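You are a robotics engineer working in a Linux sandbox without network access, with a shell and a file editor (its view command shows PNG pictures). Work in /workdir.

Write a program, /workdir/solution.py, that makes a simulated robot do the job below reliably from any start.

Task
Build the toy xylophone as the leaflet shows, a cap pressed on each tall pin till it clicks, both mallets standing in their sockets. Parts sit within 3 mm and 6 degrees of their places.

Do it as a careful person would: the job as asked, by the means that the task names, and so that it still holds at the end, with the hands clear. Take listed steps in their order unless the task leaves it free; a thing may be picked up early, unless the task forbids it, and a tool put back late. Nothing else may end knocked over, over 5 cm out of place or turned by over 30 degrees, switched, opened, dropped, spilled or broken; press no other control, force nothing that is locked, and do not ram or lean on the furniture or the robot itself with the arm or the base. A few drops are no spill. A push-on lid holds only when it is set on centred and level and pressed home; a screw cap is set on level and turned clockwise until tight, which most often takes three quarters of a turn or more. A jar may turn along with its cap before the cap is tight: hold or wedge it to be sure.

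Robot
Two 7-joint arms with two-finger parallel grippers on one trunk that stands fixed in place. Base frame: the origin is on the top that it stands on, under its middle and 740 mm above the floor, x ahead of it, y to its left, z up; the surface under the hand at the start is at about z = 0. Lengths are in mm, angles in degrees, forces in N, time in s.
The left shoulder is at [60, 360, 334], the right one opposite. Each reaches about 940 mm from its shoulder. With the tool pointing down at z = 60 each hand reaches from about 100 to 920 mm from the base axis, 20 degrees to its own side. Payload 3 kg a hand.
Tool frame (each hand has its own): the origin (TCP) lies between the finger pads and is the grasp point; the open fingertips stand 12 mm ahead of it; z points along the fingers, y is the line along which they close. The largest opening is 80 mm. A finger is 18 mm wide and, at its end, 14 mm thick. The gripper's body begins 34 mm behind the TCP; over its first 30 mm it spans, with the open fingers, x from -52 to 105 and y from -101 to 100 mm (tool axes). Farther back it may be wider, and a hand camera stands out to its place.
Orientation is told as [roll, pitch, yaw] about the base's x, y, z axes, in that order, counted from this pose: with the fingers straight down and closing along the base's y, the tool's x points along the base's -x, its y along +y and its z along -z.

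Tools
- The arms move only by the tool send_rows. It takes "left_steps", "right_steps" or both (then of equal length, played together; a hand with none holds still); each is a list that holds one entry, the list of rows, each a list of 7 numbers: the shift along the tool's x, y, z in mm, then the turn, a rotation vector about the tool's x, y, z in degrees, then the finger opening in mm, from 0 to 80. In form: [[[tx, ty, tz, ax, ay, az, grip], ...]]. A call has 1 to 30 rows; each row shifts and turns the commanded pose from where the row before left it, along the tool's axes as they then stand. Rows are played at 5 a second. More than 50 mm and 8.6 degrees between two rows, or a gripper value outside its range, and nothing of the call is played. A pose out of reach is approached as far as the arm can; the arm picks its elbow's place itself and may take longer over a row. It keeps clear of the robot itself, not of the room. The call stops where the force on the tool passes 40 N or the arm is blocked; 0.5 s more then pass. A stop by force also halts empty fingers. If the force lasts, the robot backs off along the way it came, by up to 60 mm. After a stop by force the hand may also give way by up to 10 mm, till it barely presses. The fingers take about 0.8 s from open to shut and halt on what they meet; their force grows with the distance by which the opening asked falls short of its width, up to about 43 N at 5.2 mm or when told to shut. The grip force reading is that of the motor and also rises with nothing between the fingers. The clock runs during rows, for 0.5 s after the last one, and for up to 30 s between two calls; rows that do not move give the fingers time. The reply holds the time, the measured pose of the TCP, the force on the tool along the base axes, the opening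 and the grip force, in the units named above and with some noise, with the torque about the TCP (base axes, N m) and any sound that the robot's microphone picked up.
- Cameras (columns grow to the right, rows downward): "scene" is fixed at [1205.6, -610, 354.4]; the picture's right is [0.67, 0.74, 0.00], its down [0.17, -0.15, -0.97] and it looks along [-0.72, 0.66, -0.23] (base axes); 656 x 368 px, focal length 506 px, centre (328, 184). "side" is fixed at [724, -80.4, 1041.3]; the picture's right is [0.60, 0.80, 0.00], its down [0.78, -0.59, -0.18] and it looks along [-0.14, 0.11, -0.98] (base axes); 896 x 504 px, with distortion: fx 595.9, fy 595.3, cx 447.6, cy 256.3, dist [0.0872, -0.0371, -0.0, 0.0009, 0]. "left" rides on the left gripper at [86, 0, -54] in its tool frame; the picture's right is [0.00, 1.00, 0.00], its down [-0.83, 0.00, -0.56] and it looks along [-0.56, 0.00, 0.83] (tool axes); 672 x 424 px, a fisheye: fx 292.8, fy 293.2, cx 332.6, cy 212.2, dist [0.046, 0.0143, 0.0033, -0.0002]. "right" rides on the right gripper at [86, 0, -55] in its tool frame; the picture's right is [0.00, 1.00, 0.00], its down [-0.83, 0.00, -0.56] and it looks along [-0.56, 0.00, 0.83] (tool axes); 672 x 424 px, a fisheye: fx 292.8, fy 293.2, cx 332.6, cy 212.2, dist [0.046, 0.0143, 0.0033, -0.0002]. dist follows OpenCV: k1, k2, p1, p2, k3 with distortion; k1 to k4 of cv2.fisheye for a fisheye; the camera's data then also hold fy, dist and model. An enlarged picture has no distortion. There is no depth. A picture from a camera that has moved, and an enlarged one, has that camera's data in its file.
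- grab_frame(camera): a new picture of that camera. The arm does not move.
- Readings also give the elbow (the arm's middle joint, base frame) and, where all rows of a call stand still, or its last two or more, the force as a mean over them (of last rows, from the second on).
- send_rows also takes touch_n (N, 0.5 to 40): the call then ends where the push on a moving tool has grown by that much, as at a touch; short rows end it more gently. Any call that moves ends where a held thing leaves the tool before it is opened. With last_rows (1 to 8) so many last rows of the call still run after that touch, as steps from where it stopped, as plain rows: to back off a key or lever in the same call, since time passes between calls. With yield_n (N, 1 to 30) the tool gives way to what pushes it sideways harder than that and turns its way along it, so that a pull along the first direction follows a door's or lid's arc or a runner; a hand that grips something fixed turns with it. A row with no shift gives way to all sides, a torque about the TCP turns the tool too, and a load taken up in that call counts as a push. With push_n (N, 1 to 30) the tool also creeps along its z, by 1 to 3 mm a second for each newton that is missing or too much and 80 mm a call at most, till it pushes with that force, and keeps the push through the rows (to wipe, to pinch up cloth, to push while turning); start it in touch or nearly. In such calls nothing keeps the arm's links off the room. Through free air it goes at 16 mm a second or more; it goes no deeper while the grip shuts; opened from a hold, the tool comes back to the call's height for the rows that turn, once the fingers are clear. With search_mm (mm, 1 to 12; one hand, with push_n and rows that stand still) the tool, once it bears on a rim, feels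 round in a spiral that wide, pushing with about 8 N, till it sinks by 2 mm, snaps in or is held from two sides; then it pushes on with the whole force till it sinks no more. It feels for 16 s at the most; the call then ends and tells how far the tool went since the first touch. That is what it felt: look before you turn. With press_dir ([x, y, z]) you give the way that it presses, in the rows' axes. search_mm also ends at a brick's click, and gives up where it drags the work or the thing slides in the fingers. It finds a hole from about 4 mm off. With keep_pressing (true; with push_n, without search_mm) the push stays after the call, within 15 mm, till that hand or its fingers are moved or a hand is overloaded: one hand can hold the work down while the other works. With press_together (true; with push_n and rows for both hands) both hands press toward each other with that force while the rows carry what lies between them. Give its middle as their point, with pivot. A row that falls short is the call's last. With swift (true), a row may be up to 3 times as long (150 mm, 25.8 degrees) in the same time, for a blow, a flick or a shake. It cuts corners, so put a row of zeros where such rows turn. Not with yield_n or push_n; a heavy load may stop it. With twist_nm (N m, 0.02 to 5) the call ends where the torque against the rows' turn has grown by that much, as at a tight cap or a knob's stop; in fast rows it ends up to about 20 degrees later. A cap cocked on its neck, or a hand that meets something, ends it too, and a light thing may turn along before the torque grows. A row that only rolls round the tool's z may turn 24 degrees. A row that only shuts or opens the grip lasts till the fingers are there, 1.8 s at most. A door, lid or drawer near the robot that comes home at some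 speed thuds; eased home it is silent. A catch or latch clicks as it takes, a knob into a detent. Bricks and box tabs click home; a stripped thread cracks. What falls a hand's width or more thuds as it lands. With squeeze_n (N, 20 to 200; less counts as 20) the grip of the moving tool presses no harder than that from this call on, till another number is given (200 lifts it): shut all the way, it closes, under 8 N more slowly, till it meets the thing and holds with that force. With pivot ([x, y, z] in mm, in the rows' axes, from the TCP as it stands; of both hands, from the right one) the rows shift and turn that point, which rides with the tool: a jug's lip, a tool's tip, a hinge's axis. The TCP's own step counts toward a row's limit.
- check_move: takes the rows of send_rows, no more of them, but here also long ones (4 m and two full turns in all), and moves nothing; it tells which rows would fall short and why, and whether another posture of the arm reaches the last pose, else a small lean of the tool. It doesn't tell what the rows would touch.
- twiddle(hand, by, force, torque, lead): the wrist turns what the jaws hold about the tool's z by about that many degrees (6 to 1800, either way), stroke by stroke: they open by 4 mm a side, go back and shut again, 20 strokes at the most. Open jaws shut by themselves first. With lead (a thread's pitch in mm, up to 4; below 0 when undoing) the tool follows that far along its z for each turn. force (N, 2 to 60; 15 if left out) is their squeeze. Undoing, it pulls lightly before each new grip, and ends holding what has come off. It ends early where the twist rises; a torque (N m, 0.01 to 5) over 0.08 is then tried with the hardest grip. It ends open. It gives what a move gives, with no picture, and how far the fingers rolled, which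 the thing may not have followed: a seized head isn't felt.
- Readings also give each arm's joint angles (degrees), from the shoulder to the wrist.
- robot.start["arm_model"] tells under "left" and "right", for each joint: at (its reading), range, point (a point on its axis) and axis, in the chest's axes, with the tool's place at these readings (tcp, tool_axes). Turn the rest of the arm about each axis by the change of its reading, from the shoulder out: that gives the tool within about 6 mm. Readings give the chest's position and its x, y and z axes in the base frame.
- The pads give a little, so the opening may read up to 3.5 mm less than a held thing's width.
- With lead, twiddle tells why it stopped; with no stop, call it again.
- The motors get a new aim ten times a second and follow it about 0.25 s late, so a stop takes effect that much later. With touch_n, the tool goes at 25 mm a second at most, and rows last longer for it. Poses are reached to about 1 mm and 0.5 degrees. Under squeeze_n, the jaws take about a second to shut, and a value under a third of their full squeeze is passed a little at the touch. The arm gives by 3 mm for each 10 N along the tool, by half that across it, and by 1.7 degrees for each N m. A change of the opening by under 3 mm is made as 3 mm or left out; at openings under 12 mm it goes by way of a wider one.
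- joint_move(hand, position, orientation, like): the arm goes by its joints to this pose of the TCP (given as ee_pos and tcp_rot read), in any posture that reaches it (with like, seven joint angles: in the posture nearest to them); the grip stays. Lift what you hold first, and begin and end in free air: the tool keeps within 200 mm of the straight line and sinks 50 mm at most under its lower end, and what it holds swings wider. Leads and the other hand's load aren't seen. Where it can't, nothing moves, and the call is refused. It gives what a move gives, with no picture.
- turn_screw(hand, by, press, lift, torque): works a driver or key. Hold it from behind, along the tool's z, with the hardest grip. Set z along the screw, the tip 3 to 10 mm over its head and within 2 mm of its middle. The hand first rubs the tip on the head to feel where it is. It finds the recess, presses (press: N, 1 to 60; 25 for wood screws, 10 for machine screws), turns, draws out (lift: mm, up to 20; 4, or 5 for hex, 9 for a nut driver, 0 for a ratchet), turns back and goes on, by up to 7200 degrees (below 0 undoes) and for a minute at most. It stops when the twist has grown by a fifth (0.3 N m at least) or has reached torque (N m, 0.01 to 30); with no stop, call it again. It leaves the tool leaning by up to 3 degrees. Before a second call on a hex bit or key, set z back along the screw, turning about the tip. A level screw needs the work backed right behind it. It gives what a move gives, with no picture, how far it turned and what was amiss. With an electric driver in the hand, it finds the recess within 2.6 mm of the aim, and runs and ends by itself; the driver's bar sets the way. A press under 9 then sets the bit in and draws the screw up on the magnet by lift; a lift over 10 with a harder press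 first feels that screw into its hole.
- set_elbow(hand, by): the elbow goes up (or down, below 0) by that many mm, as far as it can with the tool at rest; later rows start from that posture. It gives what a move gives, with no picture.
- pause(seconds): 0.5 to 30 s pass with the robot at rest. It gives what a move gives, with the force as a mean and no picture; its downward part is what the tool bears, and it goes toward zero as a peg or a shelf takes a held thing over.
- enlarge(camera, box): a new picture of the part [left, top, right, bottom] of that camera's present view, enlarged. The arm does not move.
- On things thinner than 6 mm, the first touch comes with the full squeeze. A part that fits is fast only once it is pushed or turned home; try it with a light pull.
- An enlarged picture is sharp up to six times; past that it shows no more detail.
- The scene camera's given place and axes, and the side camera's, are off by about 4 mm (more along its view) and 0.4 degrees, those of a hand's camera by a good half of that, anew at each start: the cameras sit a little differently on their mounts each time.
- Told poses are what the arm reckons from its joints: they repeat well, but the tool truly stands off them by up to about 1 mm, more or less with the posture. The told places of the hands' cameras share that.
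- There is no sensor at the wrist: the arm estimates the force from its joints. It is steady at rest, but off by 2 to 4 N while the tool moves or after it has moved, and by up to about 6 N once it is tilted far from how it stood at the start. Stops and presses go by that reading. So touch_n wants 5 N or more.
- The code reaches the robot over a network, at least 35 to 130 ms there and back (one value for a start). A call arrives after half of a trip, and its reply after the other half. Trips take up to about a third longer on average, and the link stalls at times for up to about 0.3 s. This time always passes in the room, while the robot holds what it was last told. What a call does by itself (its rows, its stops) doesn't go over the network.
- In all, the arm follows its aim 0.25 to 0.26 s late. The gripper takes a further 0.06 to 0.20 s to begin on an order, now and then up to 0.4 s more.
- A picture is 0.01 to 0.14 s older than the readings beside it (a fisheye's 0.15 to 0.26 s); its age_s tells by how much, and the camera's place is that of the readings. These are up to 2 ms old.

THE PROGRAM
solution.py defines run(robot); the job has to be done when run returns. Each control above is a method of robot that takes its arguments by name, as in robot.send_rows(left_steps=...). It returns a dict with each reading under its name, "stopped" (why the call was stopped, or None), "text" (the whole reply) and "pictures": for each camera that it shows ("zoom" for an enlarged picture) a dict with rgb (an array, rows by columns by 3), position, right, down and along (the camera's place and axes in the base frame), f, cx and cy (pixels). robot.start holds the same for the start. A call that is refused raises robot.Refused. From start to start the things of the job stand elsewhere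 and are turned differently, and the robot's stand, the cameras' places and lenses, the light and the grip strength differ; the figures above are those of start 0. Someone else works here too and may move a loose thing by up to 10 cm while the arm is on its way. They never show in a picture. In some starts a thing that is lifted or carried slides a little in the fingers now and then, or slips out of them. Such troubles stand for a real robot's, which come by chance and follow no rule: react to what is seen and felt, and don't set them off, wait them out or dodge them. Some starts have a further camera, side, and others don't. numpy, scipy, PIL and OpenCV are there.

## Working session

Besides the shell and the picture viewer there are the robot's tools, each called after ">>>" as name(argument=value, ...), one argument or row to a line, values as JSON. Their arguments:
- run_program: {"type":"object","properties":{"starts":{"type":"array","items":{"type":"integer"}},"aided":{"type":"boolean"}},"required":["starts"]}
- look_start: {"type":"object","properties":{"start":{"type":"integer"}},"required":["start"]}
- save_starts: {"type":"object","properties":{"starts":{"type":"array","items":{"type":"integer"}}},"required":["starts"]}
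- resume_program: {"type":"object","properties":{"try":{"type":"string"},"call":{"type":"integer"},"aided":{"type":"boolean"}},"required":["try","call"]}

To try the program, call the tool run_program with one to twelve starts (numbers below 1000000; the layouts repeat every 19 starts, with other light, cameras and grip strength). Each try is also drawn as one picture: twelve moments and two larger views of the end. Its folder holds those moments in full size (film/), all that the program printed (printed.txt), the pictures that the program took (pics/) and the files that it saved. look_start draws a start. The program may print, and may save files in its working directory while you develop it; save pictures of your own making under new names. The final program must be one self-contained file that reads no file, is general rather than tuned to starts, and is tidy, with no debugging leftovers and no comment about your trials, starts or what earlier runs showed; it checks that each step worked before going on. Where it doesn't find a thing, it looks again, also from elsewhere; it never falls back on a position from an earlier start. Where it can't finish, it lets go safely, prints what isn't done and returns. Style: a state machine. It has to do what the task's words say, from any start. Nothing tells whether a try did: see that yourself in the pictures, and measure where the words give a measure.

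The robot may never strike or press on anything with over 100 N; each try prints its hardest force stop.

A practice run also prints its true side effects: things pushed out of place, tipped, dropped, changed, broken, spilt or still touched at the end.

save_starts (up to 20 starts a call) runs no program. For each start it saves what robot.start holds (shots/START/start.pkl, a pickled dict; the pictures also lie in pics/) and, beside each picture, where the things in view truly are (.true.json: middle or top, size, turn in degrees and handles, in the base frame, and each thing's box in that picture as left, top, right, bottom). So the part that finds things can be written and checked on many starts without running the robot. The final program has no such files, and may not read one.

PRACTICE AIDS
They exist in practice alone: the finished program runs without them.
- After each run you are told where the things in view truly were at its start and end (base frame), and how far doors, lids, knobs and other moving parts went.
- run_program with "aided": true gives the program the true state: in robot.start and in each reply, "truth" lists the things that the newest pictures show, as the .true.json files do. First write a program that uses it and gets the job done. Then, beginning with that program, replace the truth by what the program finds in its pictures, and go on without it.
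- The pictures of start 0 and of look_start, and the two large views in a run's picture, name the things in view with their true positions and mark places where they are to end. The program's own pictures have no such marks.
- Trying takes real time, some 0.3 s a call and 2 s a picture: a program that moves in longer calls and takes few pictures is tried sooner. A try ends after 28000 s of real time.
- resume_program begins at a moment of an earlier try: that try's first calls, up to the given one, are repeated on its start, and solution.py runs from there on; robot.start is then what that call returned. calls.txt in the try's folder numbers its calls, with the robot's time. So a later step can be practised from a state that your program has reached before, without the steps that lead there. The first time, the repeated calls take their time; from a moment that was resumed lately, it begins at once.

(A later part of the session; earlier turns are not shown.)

```bash
cd /workdir; mkdir -p dev; cat > dev/lay.py <<'E'
import json,glob,pickle
for s in range(19):
    th={}
    for f in glob.glob(f'shots/{s}/pics/*.true.json'):
        for t in json.load(open(f))['things']:
            th[(t['name'],tuple(t['centre']))]=t
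    d=pickle.load(open(f'shots/{s}/start.pkl','rb'))
    print('== start',s, list(d['pictures']), d['left_ee_pos'], d['right_ee_pos'], d['chest position'], d['left_tcp_rot'])
    for k in sorted(th):
        t=th[k]; print('  ',t['name'].replace('xylophone ',''),t['centre'],t['size'],t['yaw'],t['tilt'], {a:b for a,b in t.items() if a not in('name','centre','size','yaw','tilt','box','foot_top_z')} or '')
E
python3 dev/lay.py
```

```text
== start 0 ['scene', 'right', 'left', 'side'] [523.6, 237.1, 349.9] [536.7, -200.5, 276.7] [-0.0, -0.1, 334.0] [0.0, 0.0, 0.0]
   blue bar [605.0, 230.0, 5.0] [23.0, 116.0, 10.0] -90.0 0 
   green bar [460.0, 70.0, 5.0] [23.0, 130.0, 10.0] -90.0 0 
   orange bar [450.0, 150.0, 5.0] [23.0, 142.0, 10.0] -90.0 0 
   pin cap [561.0, 76.0, 8.0] [16.0, 16.0, 15.0] -152.0 0 
   pin cap [575.0, -5.0, 8.0] [16.0, 16.0, 15.0] -44.0 0 
   pin cap [600.0, 51.0, 8.0] [16.0, 16.0, 15.0] 104.0 0 
   pin cap [650.0, 65.0, 8.0] [16.0, 16.0, 15.0] -160.0 0 
   pin cap [665.0, -2.0, 8.0] [16.0, 16.0, 15.0] -17.0 0 
   pink bar [585.0, 150.0, 5.0] [23.0, 106.0, 10.0] -90.0 0 
   purple bar [605.0, 190.0, 5.0] [23.0, 109.0, 10.0] -90.0 0 
   red bar [450.0, 190.0, 5.0] [23.0, 150.0, 10.0] -90.0 0 
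   teal bar [618.0, 283.0, 5.0] [23.0, 123.0, 10.0] -88.0 0 
   frame [539.0, -184.0, 26.0] [310.0, 170.0, 51.0] -153.0 0 
   mallet [437.0, 289.0, 10.0] [28.0, 27.0, 148.0] -96.0 87 
   mallet [451.0, 230.0, 10.0] [28.0, 27.0, 148.0] -90.0 87 
   yellow bar [460.0, 110.0, 5.0] [23.0, 134.0, 10.0] -90.0 0 
== start 1 ['scene', 'right', 'left', 'side'] [652.8, 224.3, 278.0] [595.4, -324.7, 268.1] [-0.1, 0.1, 334.2] [0.0, -0.1, -0.1]
   blue bar [605.0, 180.0, 5.0] [23.0, 116.0, 10.0] -90.0 0 
   green bar [460.0, 20.0, 5.0] [23.0, 130.0, 10.0] -90.0 0 
   orange bar [450.0, 100.0, 5.0] [23.0, 142.0, 10.0] -90.0 0 
   pin cap [565.0, -18.0, 8.0] [16.0, 16.0, 15.0] 61.0 0 
   pin cap [586.0, 27.0, 8.0] [16.0, 16.0, 15.0] -52.0 0 
   pin cap [640.0, 22.0, 8.0] [16.0, 16.0, 15.0] -71.0 0 
   pin cap [668.0, -49.0, 8.0] [16.0, 16.0, 15.0] 139.0 0 
   pin cap [676.0, 4.0, 8.0] [16.0, 16.0, 15.0] 116.0 0 
   pink bar [585.0, 100.0, 5.0] [23.0, 106.0, 10.0] -90.0 0 
   purple bar [605.0, 140.0, 5.0] [23.0, 109.0, 10.0] -90.0 0 
   red bar [450.0, 140.0, 5.0] [23.0, 150.0, 10.0] -90.0 0 
   teal bar [648.0, 242.0, 5.0] [23.0, 123.0, 10.0] -100.0 0 
   frame [528.0, -210.0, 26.0] [310.0, 170.0, 51.0] 98.0 0 
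   mallet [447.0, 245.0, 10.0] [28.0, 27.0, 148.0] -89.0 87 
   mallet [451.0, 180.0, 10.0] [28.0, 27.0, 148.0] -90.0 87 
   yellow bar [460.0, 60.0, 5.0] [23.0, 134.0, 10.0] -90.0 0 
== start 2 ['scene', 'right', 'left', 'side'] [531.4, 177.8, 341.4] [535.8, -229.1, 288.3] [-0.2, 0.0, 334.1] [0.0, 0.0, 0.0]
   blue bar [598.0, 194.0, 5.0] [23.0, 116.0, 10.0] -87.0 0 
   green bar [466.0, 17.0, 5.0] [23.0, 130.0, 10.0] -85.0 0 
   orange bar [450.0, 100.0, 5.0] [23.0, 142.0, 10.0] -90.0 0 
   pin cap [589.0, -13.0, 8.0] [16.0, 16.0, 15.0] -25.0 0 
   pin cap [604.0, 33.0, 8.0] [16.0, 16.0, 15.0] 2.0 0 
   pin cap [672.0, 61.0, 8.0] [16.0, 16.0, 15.0] -100.0 0 
   pin cap [677.0, -49.0, 8.0] [16.0, 16.0, 15.0] 105.0 0 
   pin cap [677.0, 11.0, 8.0] [16.0, 16.0, 15.0] 15.0 0 
   pink bar [585.0, 100.0, 5.0] [23.0, 106.0, 10.0] -90.0 0 
   purple bar [597.0, 145.0, 5.0] [23.0, 109.0, 10.0] -88.0 0 
   red bar [450.0, 140.0, 5.0] [23.0, 150.0, 10.0] -90.0 0 
   teal bar [655.0, 237.0, 5.0] [23.0, 123.0, 10.0] -90.0 0 
   frame [533.0, -206.0, 26.0] [310.0, 170.0, 51.0] 87.0 0 
   mallet [444.0, 242.0, 10.0] [28.0, 27.0, 148.0] -94.0 87 
   mallet [451.0, 180.0, 10.0] [28.0, 27.0, 148.0] -90.0 87 
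   yellow bar [460.0, 60.0, 5.0] [23.0, 134.0, 10.0] -90.0 0 
== start 3 ['scene', 'right', 'left', 'side'] [441.5, 343.8, 339.7] [619.0, -142.4, 292.8] [-0.0, 0.0, 334.0] [0.1, 0.0, -0.1]
   blue bar [238.0, 295.0, 5.0] [23.0, 116.0, 10.0] -44.0 0 
   green bar [240.0, 57.0, 5.0] [23.0, 130.0, 10.0] -45.0 0 
   orange bar [177.0, 106.0, 5.0] [23.0, 142.0, 10.0] -45.0 0 
   pin cap [288.0, 145.0, 8.0] [16.0, 16.0, 15.0] 125.0 0 
   pin cap [329.0, 120.0, 8.0] [16.0, 16.0, 15.0] 141.0 0 
   pin cap [352.0, 242.0, 8.0] [16.0, 16.0, 15.0] -49.0 0 
   pin cap [355.0, 169.0, 8.0] [16.0, 16.0, 15.0] -61.0 0 
   pin cap [384.0, 214.0, 8.0] [16.0, 16.0, 15.0] -38.0 0 
   pink bar [272.0, 201.0, 5.0] [23.0, 106.0, 10.0] -45.0 0 
   purple bar [258.0, 244.0, 5.0] [23.0, 109.0, 10.0] -45.0 0 
   red bar [149.0, 134.0, 5.0] [23.0, 150.0, 10.0] -45.0 0 
   teal bar [185.0, 318.0, 5.0] [23.0, 123.0, 10.0] -53.0 0 
   frame [466.0, -35.0, 26.0] [310.0, 170.0, 51.0] -4.0 0 
   mallet [56.0, 180.0, 10.0] [28.0, 27.0, 148.0] -57.0 87 
   mallet [121.0, 163.0, 10.0] [28.0, 27.0, 148.0] -45.0 87 
   yellow bar [212.0, 85.0, 5.0] [23.0, 134.0, 10.0] -45.0 0 
== start 4 ['scene', 'right', 'left', 'side'] [589.5, 204.3, 349.4] [503.9, -204.9, 338.7] [-0.0, 0.0, 333.9] [0.0, 0.0, 0.0]
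   blue bar [605.0, 180.0, 5.0] [23.0, 116.0, 10.0] -90.0 0 
   green bar [460.0, 20.0, 5.0] [23.0, 130.0, 10.0] -90.0 0 
   orange bar [450.0, 100.0, 5.0] [23.0, 142.0, 10.0] -90.0 0 
   pin cap [556.0, -16.0, 8.0] [16.0, 16.0, 15.0] 120.0 0 
   pin cap [589.0, 40.0, 8.0] [16.0, 16.0, 15.0] -87.0 0 
   pin cap [607.0, -10.0, 8.0] [16.0, 16.0, 15.0] 6.0 0 
   pin cap [662.0, 101.0, 8.0] [16.0, 16.0, 15.0] -93.0 0 
   pin cap [676.0, -13.0, 8.0] [16.0, 16.0, 15.0] 82.0 0 
   pink bar [585.0, 100.0, 5.0] [23.0, 106.0, 10.0] -90.0 0 
   purple bar [605.0, 140.0, 5.0] [23.0, 109.0, 10.0] -90.0 0 
   red bar [450.0, 140.0, 5.0] [23.0, 150.0, 10.0] -90.0 0 
   teal bar [633.0, 233.0, 5.0] [23.0, 123.0, 10.0] -103.0 0 
   frame [514.0, -225.0, 26.0] [310.0, 170.0, 51.0] -58.0 0 
   mallet [438.0, 242.0, 10.0] [28.0, 27.0, 148.0] -74.0 87 
   mallet [451.0, 180.0, 10.0] [28.0, 27.0, 148.0] -90.0 87 
   yellow bar [460.0, 60.0, 5.0] [23.0, 134.0, 10.0] -90.0 0 
== start 5 ['scene', 'right', 'left', 'side'] [481.3, 322.2, 296.0] [611.4, -124.3, 316.5] [0.0, 0.1, 333.9] [0.0, -0.1, 0.0]
   blue bar [605.0, 280.0, 5.0] [23.0, 116.0, 10.0] -90.0 0 
   green bar [469.0, 119.0, 5.0] [23.0, 130.0, 10.0] -91.0 0 
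   orange bar [450.0, 200.0, 5.0] [23.0, 142.0, 10.0] -90.0 0 
   pin cap [572.0, 118.0, 8.0] [16.0, 16.0, 15.0] -65.0 0 
   pin cap [617.0, 120.0, 8.0] [16.0, 16.0, 15.0] 166.0 0 
   pin cap [664.0, 54.0, 8.0] [16.0, 16.0, 15.0] -26.0 0 
   pin cap [665.0, 168.0, 8.0] [16.0, 16.0, 15.0] -89.0 0 
   pin cap [670.0, 203.0, 8.0] [16.0, 16.0, 15.0] -84.0 0 
   pink bar [585.0, 200.0, 5.0] [23.0, 106.0, 10.0] -90.0 0 
   purple bar [605.0, 240.0, 5.0] [23.0, 109.0, 10.0] -90.0 0 
   red bar [450.0, 240.0, 5.0] [23.0, 150.0, 10.0] -90.0 0 
   teal bar [615.0, 329.0, 5.0] [23.0, 123.0, 10.0] -82.0 0 
   frame [540.0, -90.0, 26.0] [310.0, 170.0, 51.0] 90.0 0 
   mallet [451.0, 280.0, 10.0] [28.0, 27.0, 148.0] -90.0 87 
   mallet [461.0, 341.0, 10.0] [28.0, 27.0, 148.0] -85.0 87 
   yellow bar [460.0, 160.0, 5.0] [23.0, 134.0, 10.0] -90.0 0 
== start 6 ['scene', 'right', 'left', 'side'] [487.2, 308.0, 325.0] [636.9, -149.9, 296.6] [-0.1, 0.0, 334.1] [0.0, 0.0, 0.0]
   blue bar [602.0, 278.0, 5.0] [23.0, 116.0, 10.0] -90.0 0 
   green bar [460.0, 120.0, 5.0] [23.0, 130.0, 10.0] -90.0 0 
   orange bar [450.0, 200.0, 5.0] [23.0, 142.0, 10.0] -90.0 0 
   pin cap [560.0, 78.0, 8.0] [16.0, 16.0, 15.0] -158.0 0 
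   pin cap [625.0, 154.0, 8.0] [16.0, 16.0, 15.0] 100.0 0 
   pin cap [637.0, 117.0, 8.0] [16.0, 16.0, 15.0] -76.0 0 
   pin cap [653.0, 74.0, 8.0] [16.0, 16.0, 15.0] 146.0 0 
   pin cap [673.0, 119.0, 8.0] [16.0, 16.0, 15.0] -36.0 0 
   pink bar [585.0, 200.0, 5.0] [23.0, 106.0, 10.0] -90.0 0 
   purple bar [605.0, 240.0, 5.0] [23.0, 109.0, 10.0] -90.0 0 
   red bar [450.0, 240.0, 5.0] [23.0, 150.0, 10.0] -90.0 0 
   teal bar [603.0, 322.0, 5.0] [23.0, 123.0, 10.0] -93.0 0 
   frame [553.0, -129.0, 26.0] [310.0, 170.0, 51.0] -59.0 0 
   mallet [437.0, 342.0, 10.0] [28.0, 27.0, 148.0] -81.0 87 
   mallet [451.0, 280.0, 10.0] [28.0, 27.0, 148.0] -90.0 87 
   yellow bar [460.0, 160.0, 5.0] [23.0, 134.0, 10.0] -90.0 0 
== start 7 ['scene', 'right', 'left', 'side'] [556.9, 313.0, 320.5] [552.0, -197.7, 243.7] [-0.0, 0.1, 333.9] [0.0, 0.0, 0.0]
   blue bar [262.0, 312.0, 5.0] [23.0, 116.0, 10.0] -50.0 0 
   green bar [247.0, 34.0, 5.0] [23.0, 130.0, 10.0] -32.0 0 
   orange bar [177.0, 106.0, 5.0] [23.0, 142.0, 10.0] -45.0 0 
   pin cap [335.0, 152.0, 8.0] [16.0, 16.0, 15.0] -59.0 0 
   pin cap [347.0, 195.0, 8.0] [16.0, 16.0, 15.0] -180.0 0 
   pin cap [370.0, 129.0, 8.0] [16.0, 16.0, 15.0] 167.0 0 
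   pin cap [390.0, 218.0, 8.0] [16.0, 16.0, 15.0] 108.0 0 
   pin cap [419.0, 144.0, 8.0] [16.0, 16.0, 15.0] 146.0 0 
   pink bar [272.0, 202.0, 5.0] [23.0, 106.0, 10.0] -45.0 0 
   purple bar [258.0, 244.0, 5.0] [23.0, 109.0, 10.0] -45.0 0 
   red bar [148.0, 134.0, 5.0] [23.0, 150.0, 10.0] -45.0 0 
   teal bar [206.0, 333.0, 5.0] [23.0, 123.0, 10.0] -41.0 0 
   frame [457.0, -69.0, 26.0] [310.0, 170.0, 51.0] 134.0 0 
   mallet [68.0, 196.0, 10.0] [28.0, 27.0, 148.0] -49.0 87 
   mallet [121.0, 163.0, 10.0] [28.0, 27.0, 148.0] -45.0 87 
   yellow bar [212.0, 85.0, 5.0] [23.0, 134.0, 10.0] -45.0 0 
== start 8 ['scene', 'right', 'left', 'side'] [495.9, 362.7, 328.2] [561.1, -65.0, 291.9] [-0.0, -0.0, 334.1] [0.0, 0.0, 0.0]
   blue bar [230.0, 272.0, 5.0] [23.0, 116.0, 10.0] -45.0 0 
   green bar [233.0, 37.0, 5.0] [23.0, 130.0, 10.0] -41.0 0 
   orange bar [177.0, 106.0, 5.0] [23.0, 142.0, 10.0] -45.0 0 
   pin cap [339.0, 110.0, 8.0] [16.0, 16.0, 15.0] 84.0 0 
   pin cap [378.0, 210.0, 8.0] [16.0, 16.0, 15.0] 145.0 0 
   pin cap [409.0, 126.0, 8.0] [16.0, 16.0, 15.0] 29.0 0 
   pin cap [410.0, 188.0, 8.0] [16.0, 16.0, 15.0] 137.0 0 
   pin cap [444.0, 160.0, 8.0] [16.0, 16.0, 15.0] -159.0 0 
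   pink bar [292.0, 208.0, 5.0] [23.0, 106.0, 10.0] -46.0 0 
   purple bar [258.0, 244.0, 5.0] [23.0, 109.0, 10.0] -45.0 0 
   red bar [149.0, 134.0, 5.0] [23.0, 150.0, 10.0] -45.0 0 
   teal bar [313.0, 313.0, 5.0] [23.0, 123.0, 10.0] 48.0 0 
   frame [499.0, -52.0, 26.0] [310.0, 170.0, 51.0] 138.0 0 
   mallet [69.0, 189.0, 10.0] [28.0, 27.0, 148.0] -44.0 87 
   mallet [121.0, 163.0, 10.0] [28.0, 27.0, 148.0] -45.0 87 
   yellow bar [214.0, 88.0, 5.0] [23.0, 134.0, 10.0] -46.0 0 
== start 9 ['scene', 'right', 'left', 'side'] [527.2, 289.8, 322.8] [585.3, -237.2, 335.7] [0.2, 0.3, 334.0] [0.0, 0.0, 0.1]
   blue bar [627.0, 284.0, 5.0] [23.0, 116.0, 10.0] -95.0 0 
   green bar [439.0, 137.0, 5.0] [23.0, 130.0, 10.0] -100.0 0 
   orange bar [450.0, 200.0, 5.0] [23.0, 142.0, 10.0] -90.0 0 
   pin cap [585.0, 59.0, 8.0] [16.0, 16.0, 15.0] -87.0 0 
   pin cap [590.0, 140.0, 8.0] [16.0, 16.0, 15.0] -90.0 0 
   pin cap [615.0, 95.0, 8.0] [16.0, 16.0, 15.0] 75.0 0 
   pin cap [650.0, 159.0, 8.0] [16.0, 16.0, 15.0] -80.0 0 
   pin cap [678.0, 199.0, 8.0] [16.0, 16.0, 15.0] -101.0 0 
   pink bar [585.0, 200.0, 5.0] [23.0, 106.0, 10.0] -90.0 0 
   purple bar [605.0, 240.0, 5.0] [23.0, 109.0, 10.0] -90.0 0 
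   red bar [450.0, 240.0, 5.0] [23.0, 150.0, 10.0] -90.0 0 
   teal bar [643.0, 336.0, 5.0] [23.0, 123.0, 10.0] -95.0 0 
   frame [542.0, -145.0, 26.0] [310.0, 170.0, 51.0] -21.0 0 
   mallet [451.0, 280.0, 10.0] [28.0, 27.0, 148.0] -90.0 87 
   mallet [477.0, 337.0, 10.0] [28.0, 27.0, 148.0] -78.0 87 
   yellow bar [464.0, 47.0, 5.0] [23.0, 134.0, 10.0] -87.0 0 
== start 10 ['scene', 'right', 'left', 'side'] [603.0, 312.7, 295.1] [551.9, -130.1, 276.0] [0.0, 0.1, 334.0] [0.0, 0.0, 0.0]
   blue bar [645.0, 286.0, 5.0] [23.0, 116.0, 10.0] -89.0 0 
   green bar [458.0, 107.0, 5.0] [23.0, 130.0, 10.0] -83.0 0 
   orange bar [450.0, 200.0, 5.0] [23.0, 142.0, 10.0] -90.0 0 
   pin cap [555.0, 170.0, 8.0] [16.0, 16.0, 15.0] -90.0 0 
   pin cap [556.0, 125.0, 8.0] [16.0, 16.0, 15.0] -104.0 0 
   pin cap [619.0, 112.0, 8.0] [16.0, 16.0, 15.0] -82.0 0 
   pin cap [625.0, 170.0, 8.0] [16.0, 16.0, 15.0] -90.0 0 
   pin cap [666.0, 118.0, 8.0] [16.0, 16.0, 15.0] 171.0 0 
   pink bar [585.0, 200.0, 5.0] [23.0, 106.0, 10.0] -90.0 0 
   purple bar [605.0, 240.0, 5.0] [23.0, 109.0, 10.0] -90.0 0 
   red bar [450.0, 240.0, 5.0] [23.0, 150.0, 10.0] -90.0 0 
   teal bar [625.0, 340.0, 5.0] [23.0, 123.0, 10.0] -97.0 0 
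   frame [542.0, -98.0, 26.0] [310.0, 170.0, 51.0] 90.0 0 
   mallet [437.0, 333.0, 10.0] [28.0, 27.0, 148.0] -86.0 87 
   mallet [451.0, 280.0, 10.0] [28.0, 27.0, 148.0] -90.0 87 
   yellow bar [460.0, 160.0, 5.0] [23.0, 134.0, 10.0] -90.0 0 
== start 11 ['scene', 'right', 'left', 'side'] [653.1, 190.2, 261.2] [545.0, -228.7, 284.4] [-0.0, 0.0, 333.9] [0.0, -0.1, 0.0]
   blue bar [605.0, 180.0, 5.0] [23.0, 116.0, 10.0] -90.0 0 
   green bar [454.0, 15.0, 5.0] [23.0, 130.0, 10.0] -90.0 0 
   orange bar [450.0, 100.0, 5.0] [23.0, 142.0, 10.0] -90.0 0 
   pin cap [559.0, 38.0, 8.0] [16.0, 16.0, 15.0] -68.0 0 
   pin cap [603.0, 60.0, 8.0] [16.0, 16.0, 15.0] -96.0 0 
   pin cap [645.0, 34.0, 8.0] [16.0, 16.0, 15.0] -153.0 0 
   pin cap [654.0, -13.0, 8.0] [16.0, 16.0, 15.0] -87.0 0 
   pin cap [677.0, 92.0, 8.0] [16.0, 16.0, 15.0] -58.0 0 
   pink bar [585.0, 100.0, 5.0] [23.0, 106.0, 10.0] -90.0 0 
   purple bar [605.0, 140.0, 5.0] [23.0, 109.0, 10.0] -90.0 0 
   red bar [450.0, 140.0, 5.0] [23.0, 150.0, 10.0] -90.0 0 
   teal bar [657.0, 220.0, 5.0] [23.0, 123.0, 10.0] -90.0 0 
   frame [531.0, -202.0, 26.0] [310.0, 170.0, 51.0] 10.0 0 
   mallet [451.0, 180.0, 10.0] [28.0, 27.0, 148.0] -90.0 87 
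   mallet [487.0, 240.0, 10.0] [28.0, 27.0, 148.0] -94.0 87 
   yellow bar [460.0, 60.0, 5.0] [23.0, 134.0, 10.0] -90.0 0 
== start 12 ['scene', 'right', 'left', 'side'] [588.3, 324.4, 243.6] [632.7, -198.8, 303.2] [0.1, -0.1, 334.2] [0.1, 0.0, -0.1]
   blue bar [632.0, 286.0, 5.0] [23.0, 116.0, 10.0] -84.0 0 
   green bar [434.0, 116.0, 5.0] [23.0, 130.0, 10.0] -89.0 0 
   orange bar [450.0, 200.0, 5.0] [23.0, 142.0, 10.0] -90.0 0 
   pin cap [571.0, 121.0, 8.0] [16.0, 16.0, 15.0] 104.0 0 
   pin cap [583.0, 59.0, 8.0] [16.0, 16.0, 15.0] 5.0 0 
   pin cap [601.0, 155.0, 8.0] [16.0, 16.0, 15.0] -80.0 0 
   pin cap [660.0, 54.0, 8.0] [16.0, 16.0, 15.0] 137.0 0 
   pin cap [675.0, 134.0, 8.0] [16.0, 16.0, 15.0] 148.0 0 
   pink bar [597.0, 197.0, 5.0] [23.0, 106.0, 10.0] -89.0 0 
   purple bar [605.0, 240.0, 5.0] [23.0, 109.0, 10.0] -90.0 0 
   red bar [450.0, 240.0, 5.0] [23.0, 150.0, 10.0] -90.0 0 
   teal bar [610.0, 343.0, 5.0] [23.0, 123.0, 10.0] -79.0 0 
   frame [537.0, -140.0, 26.0] [310.0, 170.0, 51.0] 40.0 0 
   mallet [417.0, 348.0, 10.0] [28.0, 27.0, 148.0] -72.0 87 
   mallet [451.0, 280.0, 10.0] [28.0, 27.0, 148.0] -90.0 87 
   yellow bar [460.0, 160.0, 5.0] [23.0, 134.0, 10.0] -90.0 0 
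== start 13 ['scene', 'right', 'left', 'side'] [530.0, 296.2, 259.9] [541.0, -127.4, 247.1] [0.0, 0.1, 334.0] [0.0, 0.0, 0.0]
   blue bar [605.0, 280.0, 5.0] [23.0, 116.0, 10.0] -90.0 0 
   green bar [460.0, 120.0, 5.0] [23.0, 130.0, 10.0] -90.0 0 
   orange bar [450.0, 200.0, 5.0] [23.0, 142.0, 10.0] -90.0 0 
   pin cap [591.0, 155.0, 8.0] [16.0, 16.0, 15.0] 31.0 0 
   pin cap [596.0, 115.0, 8.0] [16.0, 16.0, 15.0] -105.0 0 
   pin cap [637.0, 137.0, 8.0] [16.0, 16.0, 15.0] -59.0 0 
   pin cap [675.0, 170.0, 8.0] [16.0, 16.0, 15.0] -90.0 0 
   pin cap [675.0, 210.0, 8.0] [16.0, 16.0, 15.0] -90.0 0 
   pink bar [585.0, 200.0, 5.0] [23.0, 106.0, 10.0] -90.0 0 
   purple bar [605.0, 240.0, 5.0] [23.0, 109.0, 10.0] -90.0 0 
   red bar [450.0, 240.0, 5.0] [23.0, 150.0, 10.0] -90.0 0 
   teal bar [610.0, 334.0, 5.0] [23.0, 123.0, 10.0] -105.0 0 
   frame [551.0, -40.0, 26.0] [310.0, 170.0, 51.0] 9.0 0 
   mallet [448.0, 339.0, 10.0] [28.0, 27.0, 148.0] -94.0 87 
   mallet [451.0, 280.0, 10.0] [28.0, 27.0, 148.0] -90.0 87 
   yellow bar [460.0, 160.0, 5.0] [23.0, 134.0, 10.0] -90.0 0 
== start 14 ['scene', 'right', 'left', 'side'] [582.9, 373.3, 325.3] [644.9, -152.1, 260.7] [-0.0, -0.0, 334.1] [0.0, 0.0, 0.1]
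   blue bar [607.0, 290.0, 5.0] [23.0, 116.0, 10.0] -90.0 0 
   green bar [427.0, 88.0, 5.0] [23.0, 130.0, 10.0] -88.0 0 
   orange bar [450.0, 200.0, 5.0] [23.0, 142.0, 10.0] -90.0 0 
   pin cap [555.0, 170.0, 8.0] [16.0, 16.0, 15.0] -90.0 0 
   pin cap [575.0, 136.0, 8.0] [16.0, 16.0, 15.0] -39.0 0 
   pin cap [604.0, 83.0, 8.0] [16.0, 16.0, 15.0] 148.0 0 
   pin cap [614.0, 124.0, 8.0] [16.0, 16.0, 15.0] 2.0 0 
   pin cap [675.0, 210.0, 8.0] [16.0, 16.0, 15.0] -90.0 0 
   pink bar [585.0, 200.0, 5.0] [23.0, 106.0, 10.0] -90.0 0 
   purple bar [605.0, 240.0, 5.0] [23.0, 109.0, 10.0] -90.0 0 
   red bar [450.0, 240.0, 5.0] [23.0, 150.0, 10.0] -90.0 0 
   teal bar [616.0, 342.0, 5.0] [23.0, 123.0, 10.0] -81.0 0 
   frame [535.0, -109.0, 26.0] [310.0, 170.0, 51.0] 94.0 0 
   mallet [451.0, 280.0, 10.0] [28.0, 27.0, 148.0] -90.0 87 
   mallet [461.0, 339.0, 10.0] [28.0, 27.0, 148.0] -95.0 87 
   yellow bar [460.0, 160.0, 5.0] [23.0, 134.0, 10.0] -90.0 0 
== start 15 ['scene', 'right', 'left', 'side'] [623.8, 278.9, 310.3] [614.1, -320.6, 313.8] [-0.1, -0.0, 334.0] [0.0, 0.0, 0.0]
   blue bar [612.0, 186.0, 5.0] [23.0, 116.0, 10.0] -89.0 0 
   green bar [453.0, 12.0, 5.0] [23.0, 130.0, 10.0] -96.0 0 
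   orange bar [450.0, 100.0, 5.0] [23.0, 142.0, 10.0] -90.0 0 
   pin cap [553.0, -12.0, 8.0] [16.0, 16.0, 15.0] -124.0 0 
   pin cap [594.0, -22.0, 8.0] [16.0, 16.0, 15.0] -104.0 0 
   pin cap [627.0, 30.0, 8.0] [16.0, 16.0, 15.0] -178.0 0 
   pin cap [661.0, 81.0, 8.0] [16.0, 16.0, 15.0] -82.0 0 
   pin cap [670.0, 47.0, 8.0] [16.0, 16.0, 15.0] 26.0 0 
   pink bar [585.0, 100.0, 5.0] [23.0, 106.0, 10.0] -90.0 0 
   purple bar [605.0, 140.0, 5.0] [23.0, 109.0, 10.0] -90.0 0 
   red bar [450.0, 140.0, 5.0] [23.0, 150.0, 10.0] -90.0 0 
   teal bar [641.0, 237.0, 5.0] [23.0, 123.0, 10.0] -80.0 0 
   frame [536.0, -234.0, 26.0] [310.0, 170.0, 51.0] -6.0 0 
   mallet [451.0, 180.0, 10.0] [28.0, 27.0, 148.0] -90.0 87 
   mallet [483.0, 238.0, 10.0] [28.0, 27.0, 148.0] -85.0 87 
   yellow bar [460.0, 60.0, 5.0] [23.0, 134.0, 10.0] -90.0 0 
== start 16 ['scene', 'right', 'left', 'side'] [532.9, 408.9, 251.5] [658.6, -84.0, 301.7] [-0.2, 0.1, 333.9] [0.0, 0.0, 0.0]
   blue bar [230.0, 272.0, 5.0] [23.0, 116.0, 10.0] -45.0 0 
   green bar [249.0, 53.0, 5.0] [23.0, 130.0, 10.0] -44.0 0 
   orange bar [177.0, 106.0, 5.0] [23.0, 142.0, 10.0] -45.0 0 
   pin cap [325.0, 166.0, 8.0] [16.0, 16.0, 15.0] 131.0 0 
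   pin cap [341.0, 261.0, 8.0] [16.0, 16.0, 15.0] 116.0 0 
   pin cap [354.0, 127.0, 8.0] [16.0, 16.0, 15.0] -67.0 0 
   pin cap [369.0, 178.0, 8.0] [16.0, 16.0, 15.0] -9.0 0 
   pin cap [411.0, 195.0, 8.0] [16.0, 16.0, 15.0] 87.0 0 
   pink bar [272.0, 202.0, 5.0] [23.0, 106.0, 10.0] -45.0 0 
   purple bar [258.0, 244.0, 5.0] [23.0, 109.0, 10.0] -45.0 0 
   red bar [148.0, 134.0, 5.0] [23.0, 150.0, 10.0] -45.0 0 
   teal bar [216.0, 326.0, 5.0] [23.0, 123.0, 10.0] -41.0 0 
   frame [476.0, -55.0, 26.0] [310.0, 170.0, 51.0] 133.0 0 
   mallet [52.0, 157.0, 10.0] [28.0, 27.0, 148.0] -48.0 87 
   mallet [121.0, 163.0, 10.0] [28.0, 27.0, 148.0] -45.0 87 
   yellow bar [212.0, 85.0, 5.0] [23.0, 134.0, 10.0] -45.0 0 
== start 17 ['scene', 'right', 'left', 'side'] [467.8, 306.8, 286.9] [500.2, -200.0, 283.0] [-0.0, 0.0, 333.8] [0.0, 0.1, 0.0]
   blue bar [644.0, 287.0, 5.0] [23.0, 116.0, 10.0] -93.0 0 
   green bar [460.0, 120.0, 5.0] [23.0, 130.0, 10.0] -90.0 0 
   orange bar [450.0, 200.0, 5.0] [23.0, 142.0, 10.0] -90.0 0 
   pin cap [551.0, 170.0, 8.0] [16.0, 16.0, 15.0] -87.0 0 
   pin cap [571.0, 81.0, 8.0] [16.0, 16.0, 15.0] -27.0 0 
   pin cap [575.0, 129.0, 8.0] [16.0, 16.0, 15.0] -116.0 0 
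   pin cap [607.0, 168.0, 8.0] [16.0, 16.0, 15.0] -106.0 0 
   pin cap [658.0, 51.0, 8.0] [16.0, 16.0, 15.0] -11.0 0 
   pink bar [585.0, 200.0, 5.0] [23.0, 106.0, 10.0] -90.0 0 
   purple bar [605.0, 240.0, 5.0] [23.0, 109.0, 10.0] -90.0 0 
   red bar [450.0, 240.0, 5.0] [23.0, 150.0, 10.0] -90.0 0 
   teal bar [635.0, 334.0, 5.0] [23.0, 123.0, 10.0] -94.0 0 
   frame [525.0, -109.0, 26.0] [310.0, 170.0, 51.0] 8.0 0 
   mallet [451.0, 280.0, 10.0] [28.0, 27.0, 148.0] -90.0 87 
   mallet [461.0, 335.0, 10.0] [28.0, 27.0, 148.0] -88.0 87 
   yellow bar [460.0, 160.0, 5.0] [23.0, 134.0, 10.0] -90.0 0 
== start 18 ['scene', 'right', 'left', 'side'] [479.7, 343.8, 344.6] [542.0, -126.6, 295.5] [-0.2, 0.0, 333.9] [0.0, -0.1, 0.0]
   blue bar [234.0, 287.0, 5.0] [23.0, 116.0, 10.0] -47.0 0 
   green bar [240.0, 57.0, 5.0] [23.0, 130.0, 10.0] -45.0 0 
   orange bar [177.0, 106.0, 5.0] [23.0, 142.0, 10.0] -45.0 0 
   pin cap [301.0, 153.0, 8.0] [16.0, 16.0, 15.0] -178.0 0 
   pin cap [330.0, 252.0, 8.0] [16.0, 16.0, 15.0] -57.0 0 
   pin cap [352.0, 147.0, 8.0] [16.0, 16.0, 15.0] 105.0 0 
   pin cap [386.0, 106.0, 8.0] [16.0, 16.0, 15.0] 150.0 0 
   pin cap [417.0, 186.0, 8.0] [16.0, 16.0, 15.0] -114.0 0 
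   pink bar [272.0, 201.0, 5.0] [23.0, 106.0, 10.0] -45.0 0 
   purple bar [258.0, 244.0, 5.0] [23.0, 109.0, 10.0] -45.0 0 
   red bar [149.0, 134.0, 5.0] [23.0, 150.0, 10.0] -45.0 0 
   teal bar [224.0, 348.0, 5.0] [23.0, 123.0, 10.0] -44.0 0 
   frame [512.0, -41.0, 26.0] [310.0, 170.0, 51.0] -174.0 0 
   mallet [106.0, 238.0, 10.0] [28.0, 27.0, 148.0] -38.0 87 
   mallet [121.0, 163.0, 10.0] [28.0, 27.0, 148.0] -45.0 87 
   yellow bar [212.0, 85.0, 5.0] [23.0, 134.0, 10.0] -45.0 0 
```

```bash
cd /workdir; cat > dev/mont.py <<'E'
import sys,cv2,numpy as np,pickle
def mont(files,out,cols=2,scale=1.0):
    ims=[cv2.imread(f) for f in files]
    ims=[cv2.resize(i,None,fx=scale,fy=scale,interpolation=cv2.INTER_AREA if scale<1 else cv2.INTER_CUBIC) for i in ims]
    h=max(i.shape[0] for i in ims); w=max(i.shape[1] for i in ims)
    rows=(len(ims)+cols-1)//cols
    M=np.zeros((rows*h,cols*w,3),np.uint8)
    for k,i in enumerate(ims):
        r,c=divmod(k,cols); M[r*h:r*h+i.shape[0],c*w:c*w+i.shape[1]]=i
        cv2.putText(M,files[k][-28:],(c*w+3,r*h+14),0,0.45,(0,255,255),1)
    cv2.imwrite(out,M)
if __name__=='__main__':
    mont(sys.argv[4:],sys.argv[1],int(sys.argv[2]),float(sys.argv[3]))
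E
mkdir -p v; python3 dev/mont.py v/a.png 3 0.7 shots/{1,2,3,4,5,6,7,8,9}/pics/000_side.png; python3 dev/mont.py v/b.png 3 1 shots/{0,1,2,3,4,5,6,7,8}/pics/000_scene.png
```

```text
(no output)
```

View /workdir/v/a.png

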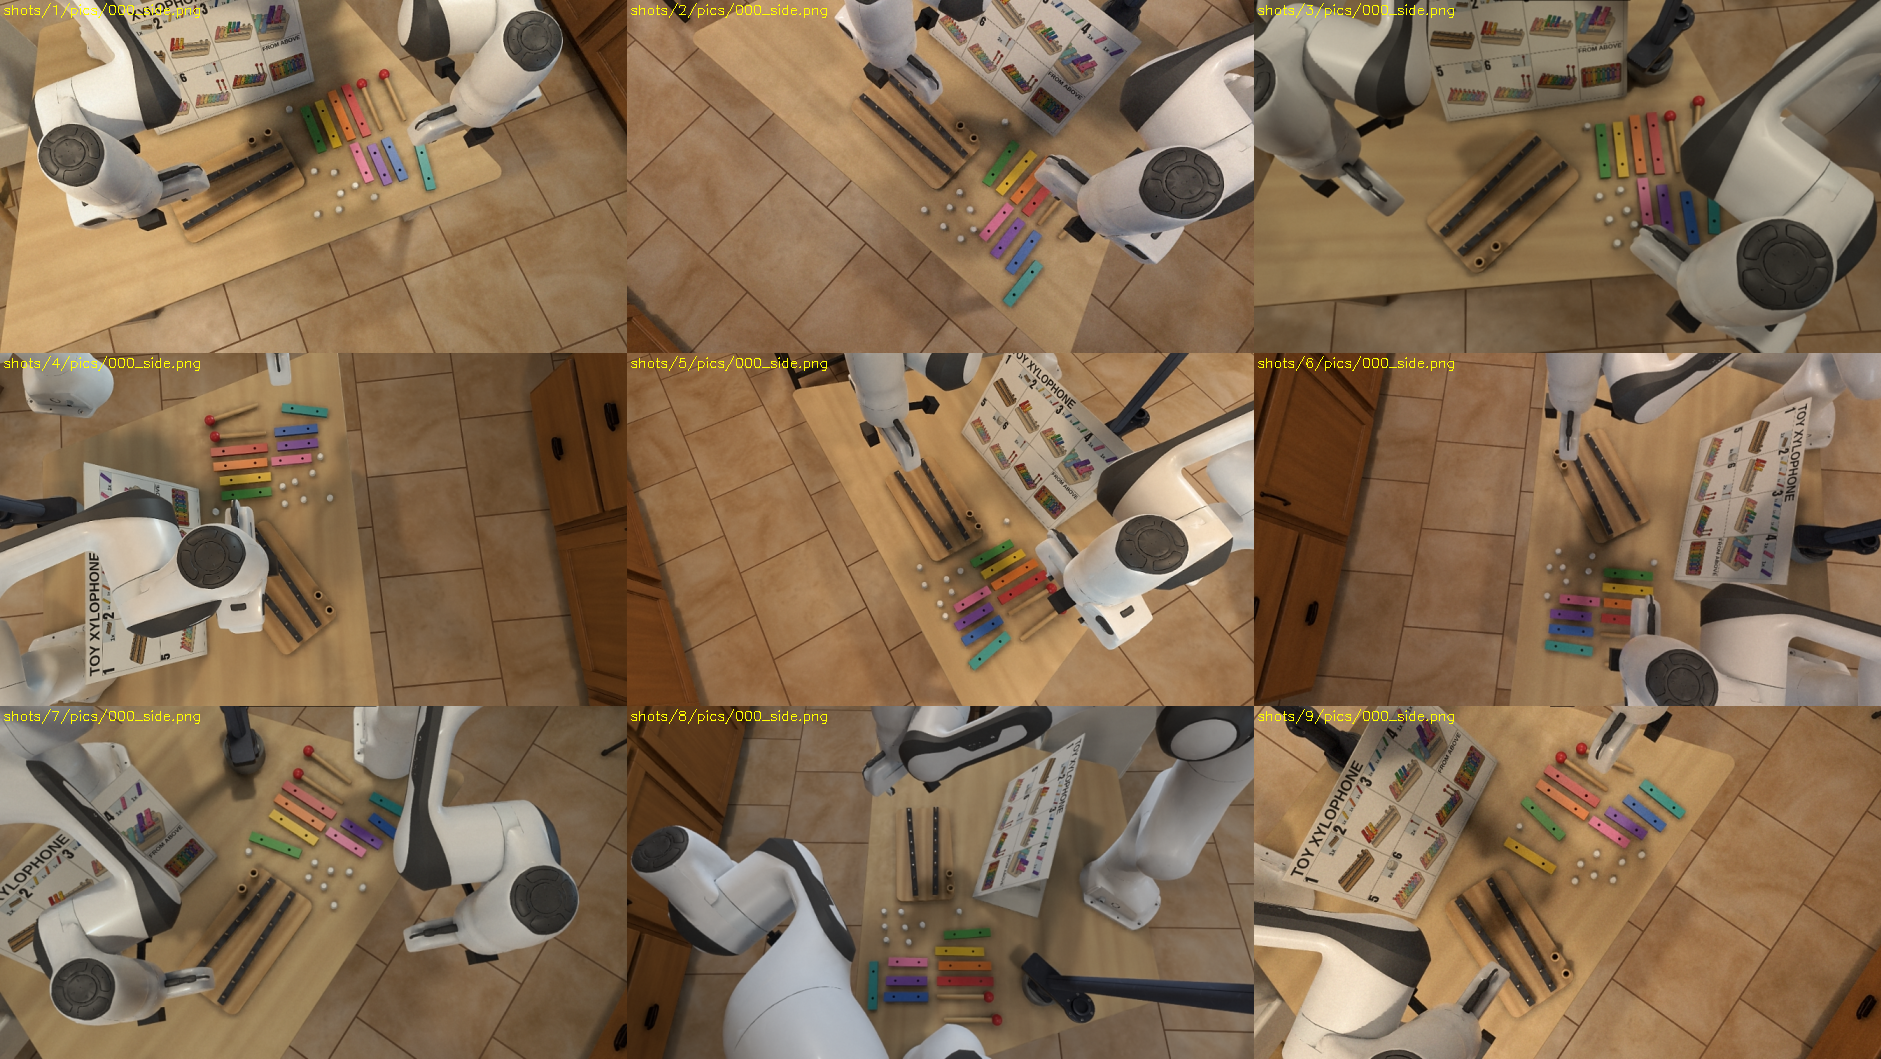

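View /workdir/v/b.png

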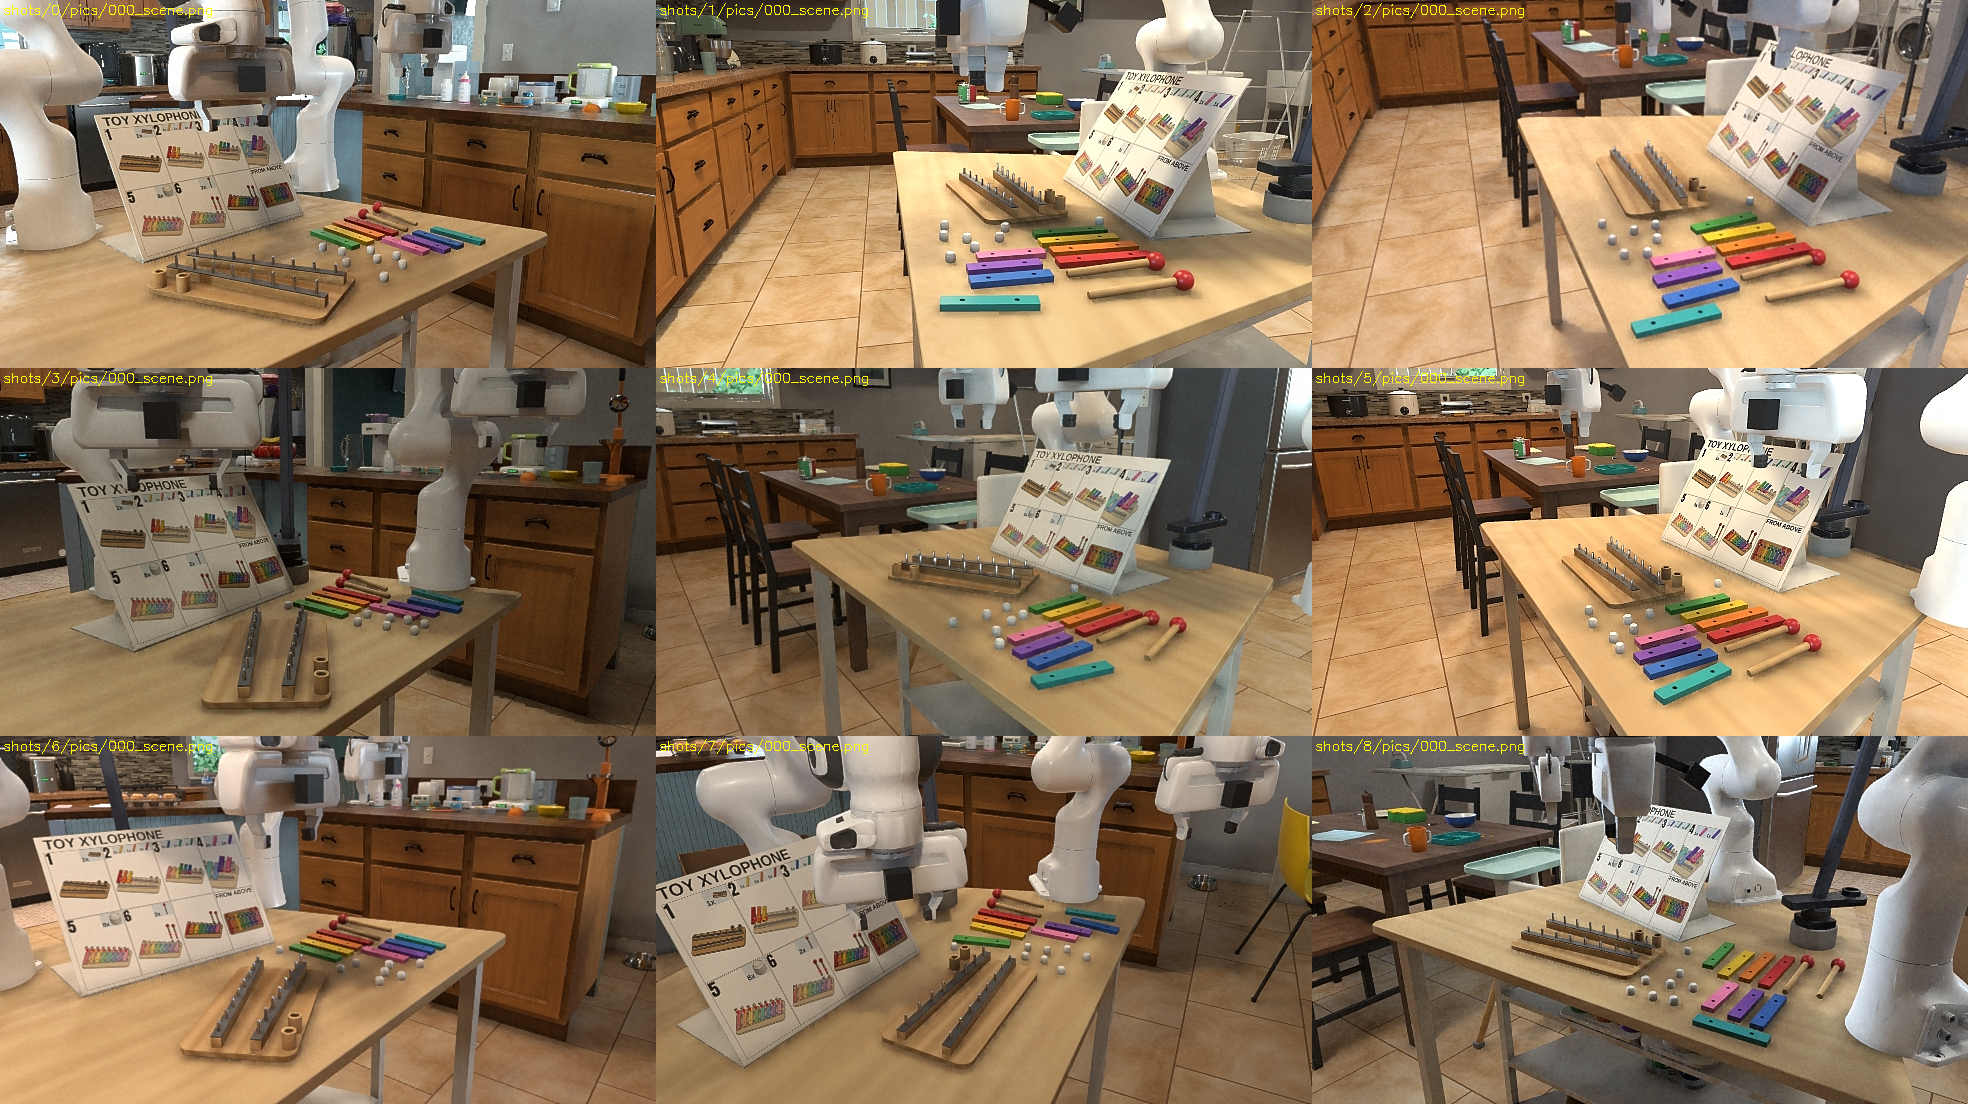

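```bash
cd /workdir; cat > dev/base.py <<'E'
import numpy as np, cv2, time, pickle
from scipy.spatial.transform import Rotation as Rot
R0=np.diag([-1.,1,-1])
def rot_of(rpy): return Rot.from_euler('xyz',rpy,degrees=True).as_matrix()@R0
def rpy_of(R): return Rot.from_matrix(R@R0).as_euler('xyz',degrees=True)
class Arm:
    def __init__(s,robot,name):
        s.r=robot;s.n=name;s.last=robot.start
        s.p=np.array(robot.start[name+'_ee_pos'],float);s.R=rot_of(robot.start[name+'_tcp_rot']);s.g=80
    def rows(s,p,R,g,step=40,astep=8):
        p=np.array(p,float)
        rv=Rot.from_matrix(s.R.T@R).as_rotvec()
        n=int(max(1,np.ceil(np.linalg.norm(p-s.p)/step),np.ceil(np.degrees(np.linalg.norm(rv))/astep)))
        out=[];Rc=s.R.copy();d=(p-s.p)/n
        for i in range(n):
            out.append([*map(float,Rc.T@d),*map(float,np.degrees(rv/n)),float(g)])
            Rc=Rc@Rot.from_rotvec(rv/n).as_matrix()
        s.p=p;s.R=R;s.g=g
        return out
    def go(s,p,R=None,g=None,step=40,**k):
        rows=s.rows(p,s.R if R is None else R,s.g if g is None else g,step)
        while rows:
            t=time.time()
            s.last=s.r.send_rows(**{s.n+'_steps':[rows[:30]]},**k);rows=rows[30:]
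        print(s.n,'go',np.round(p,1),'->',s.last[s.n+'_ee_pos'],s.last[s.n+'_tcp_rot'],s.last['stopped'],s.last['t'],list(s.last['pictures']),round(time.time()-t,2))
        return s.last
E
cat dev/base.py > solution.py; cat >> solution.py <<'E'
def run(robot):
    print(dir(robot))
    L=Arm(robot,'left');R=Arm(robot,'right')
    r=R.go([560,-400,380])
    print(r['text']); print(r.keys())
    for box in ([90,100,310,270],[90,110,200,200],[190,110,300,200],[100,180,210,265],[200,165,310,250],[140,230,365,330],[140,240,230,310]):
        z=robot.enlarge(camera='scene',box=box)
        print({k:(v.shape if k=='rgb' else v) for k,v in z['pictures']['zoom'].items()})
    print(z['text'])
    r=R.go([500,-184,200])
    z=robot.enlarge(camera='right',box=[170,0,500,210])
    print({k:(v.shape if k=='rgb' else v) for k,v in z['pictures']['zoom'].items()})
    print(z['text'])
    print(r.get('truth'))
E
```

```text
(no output)
```

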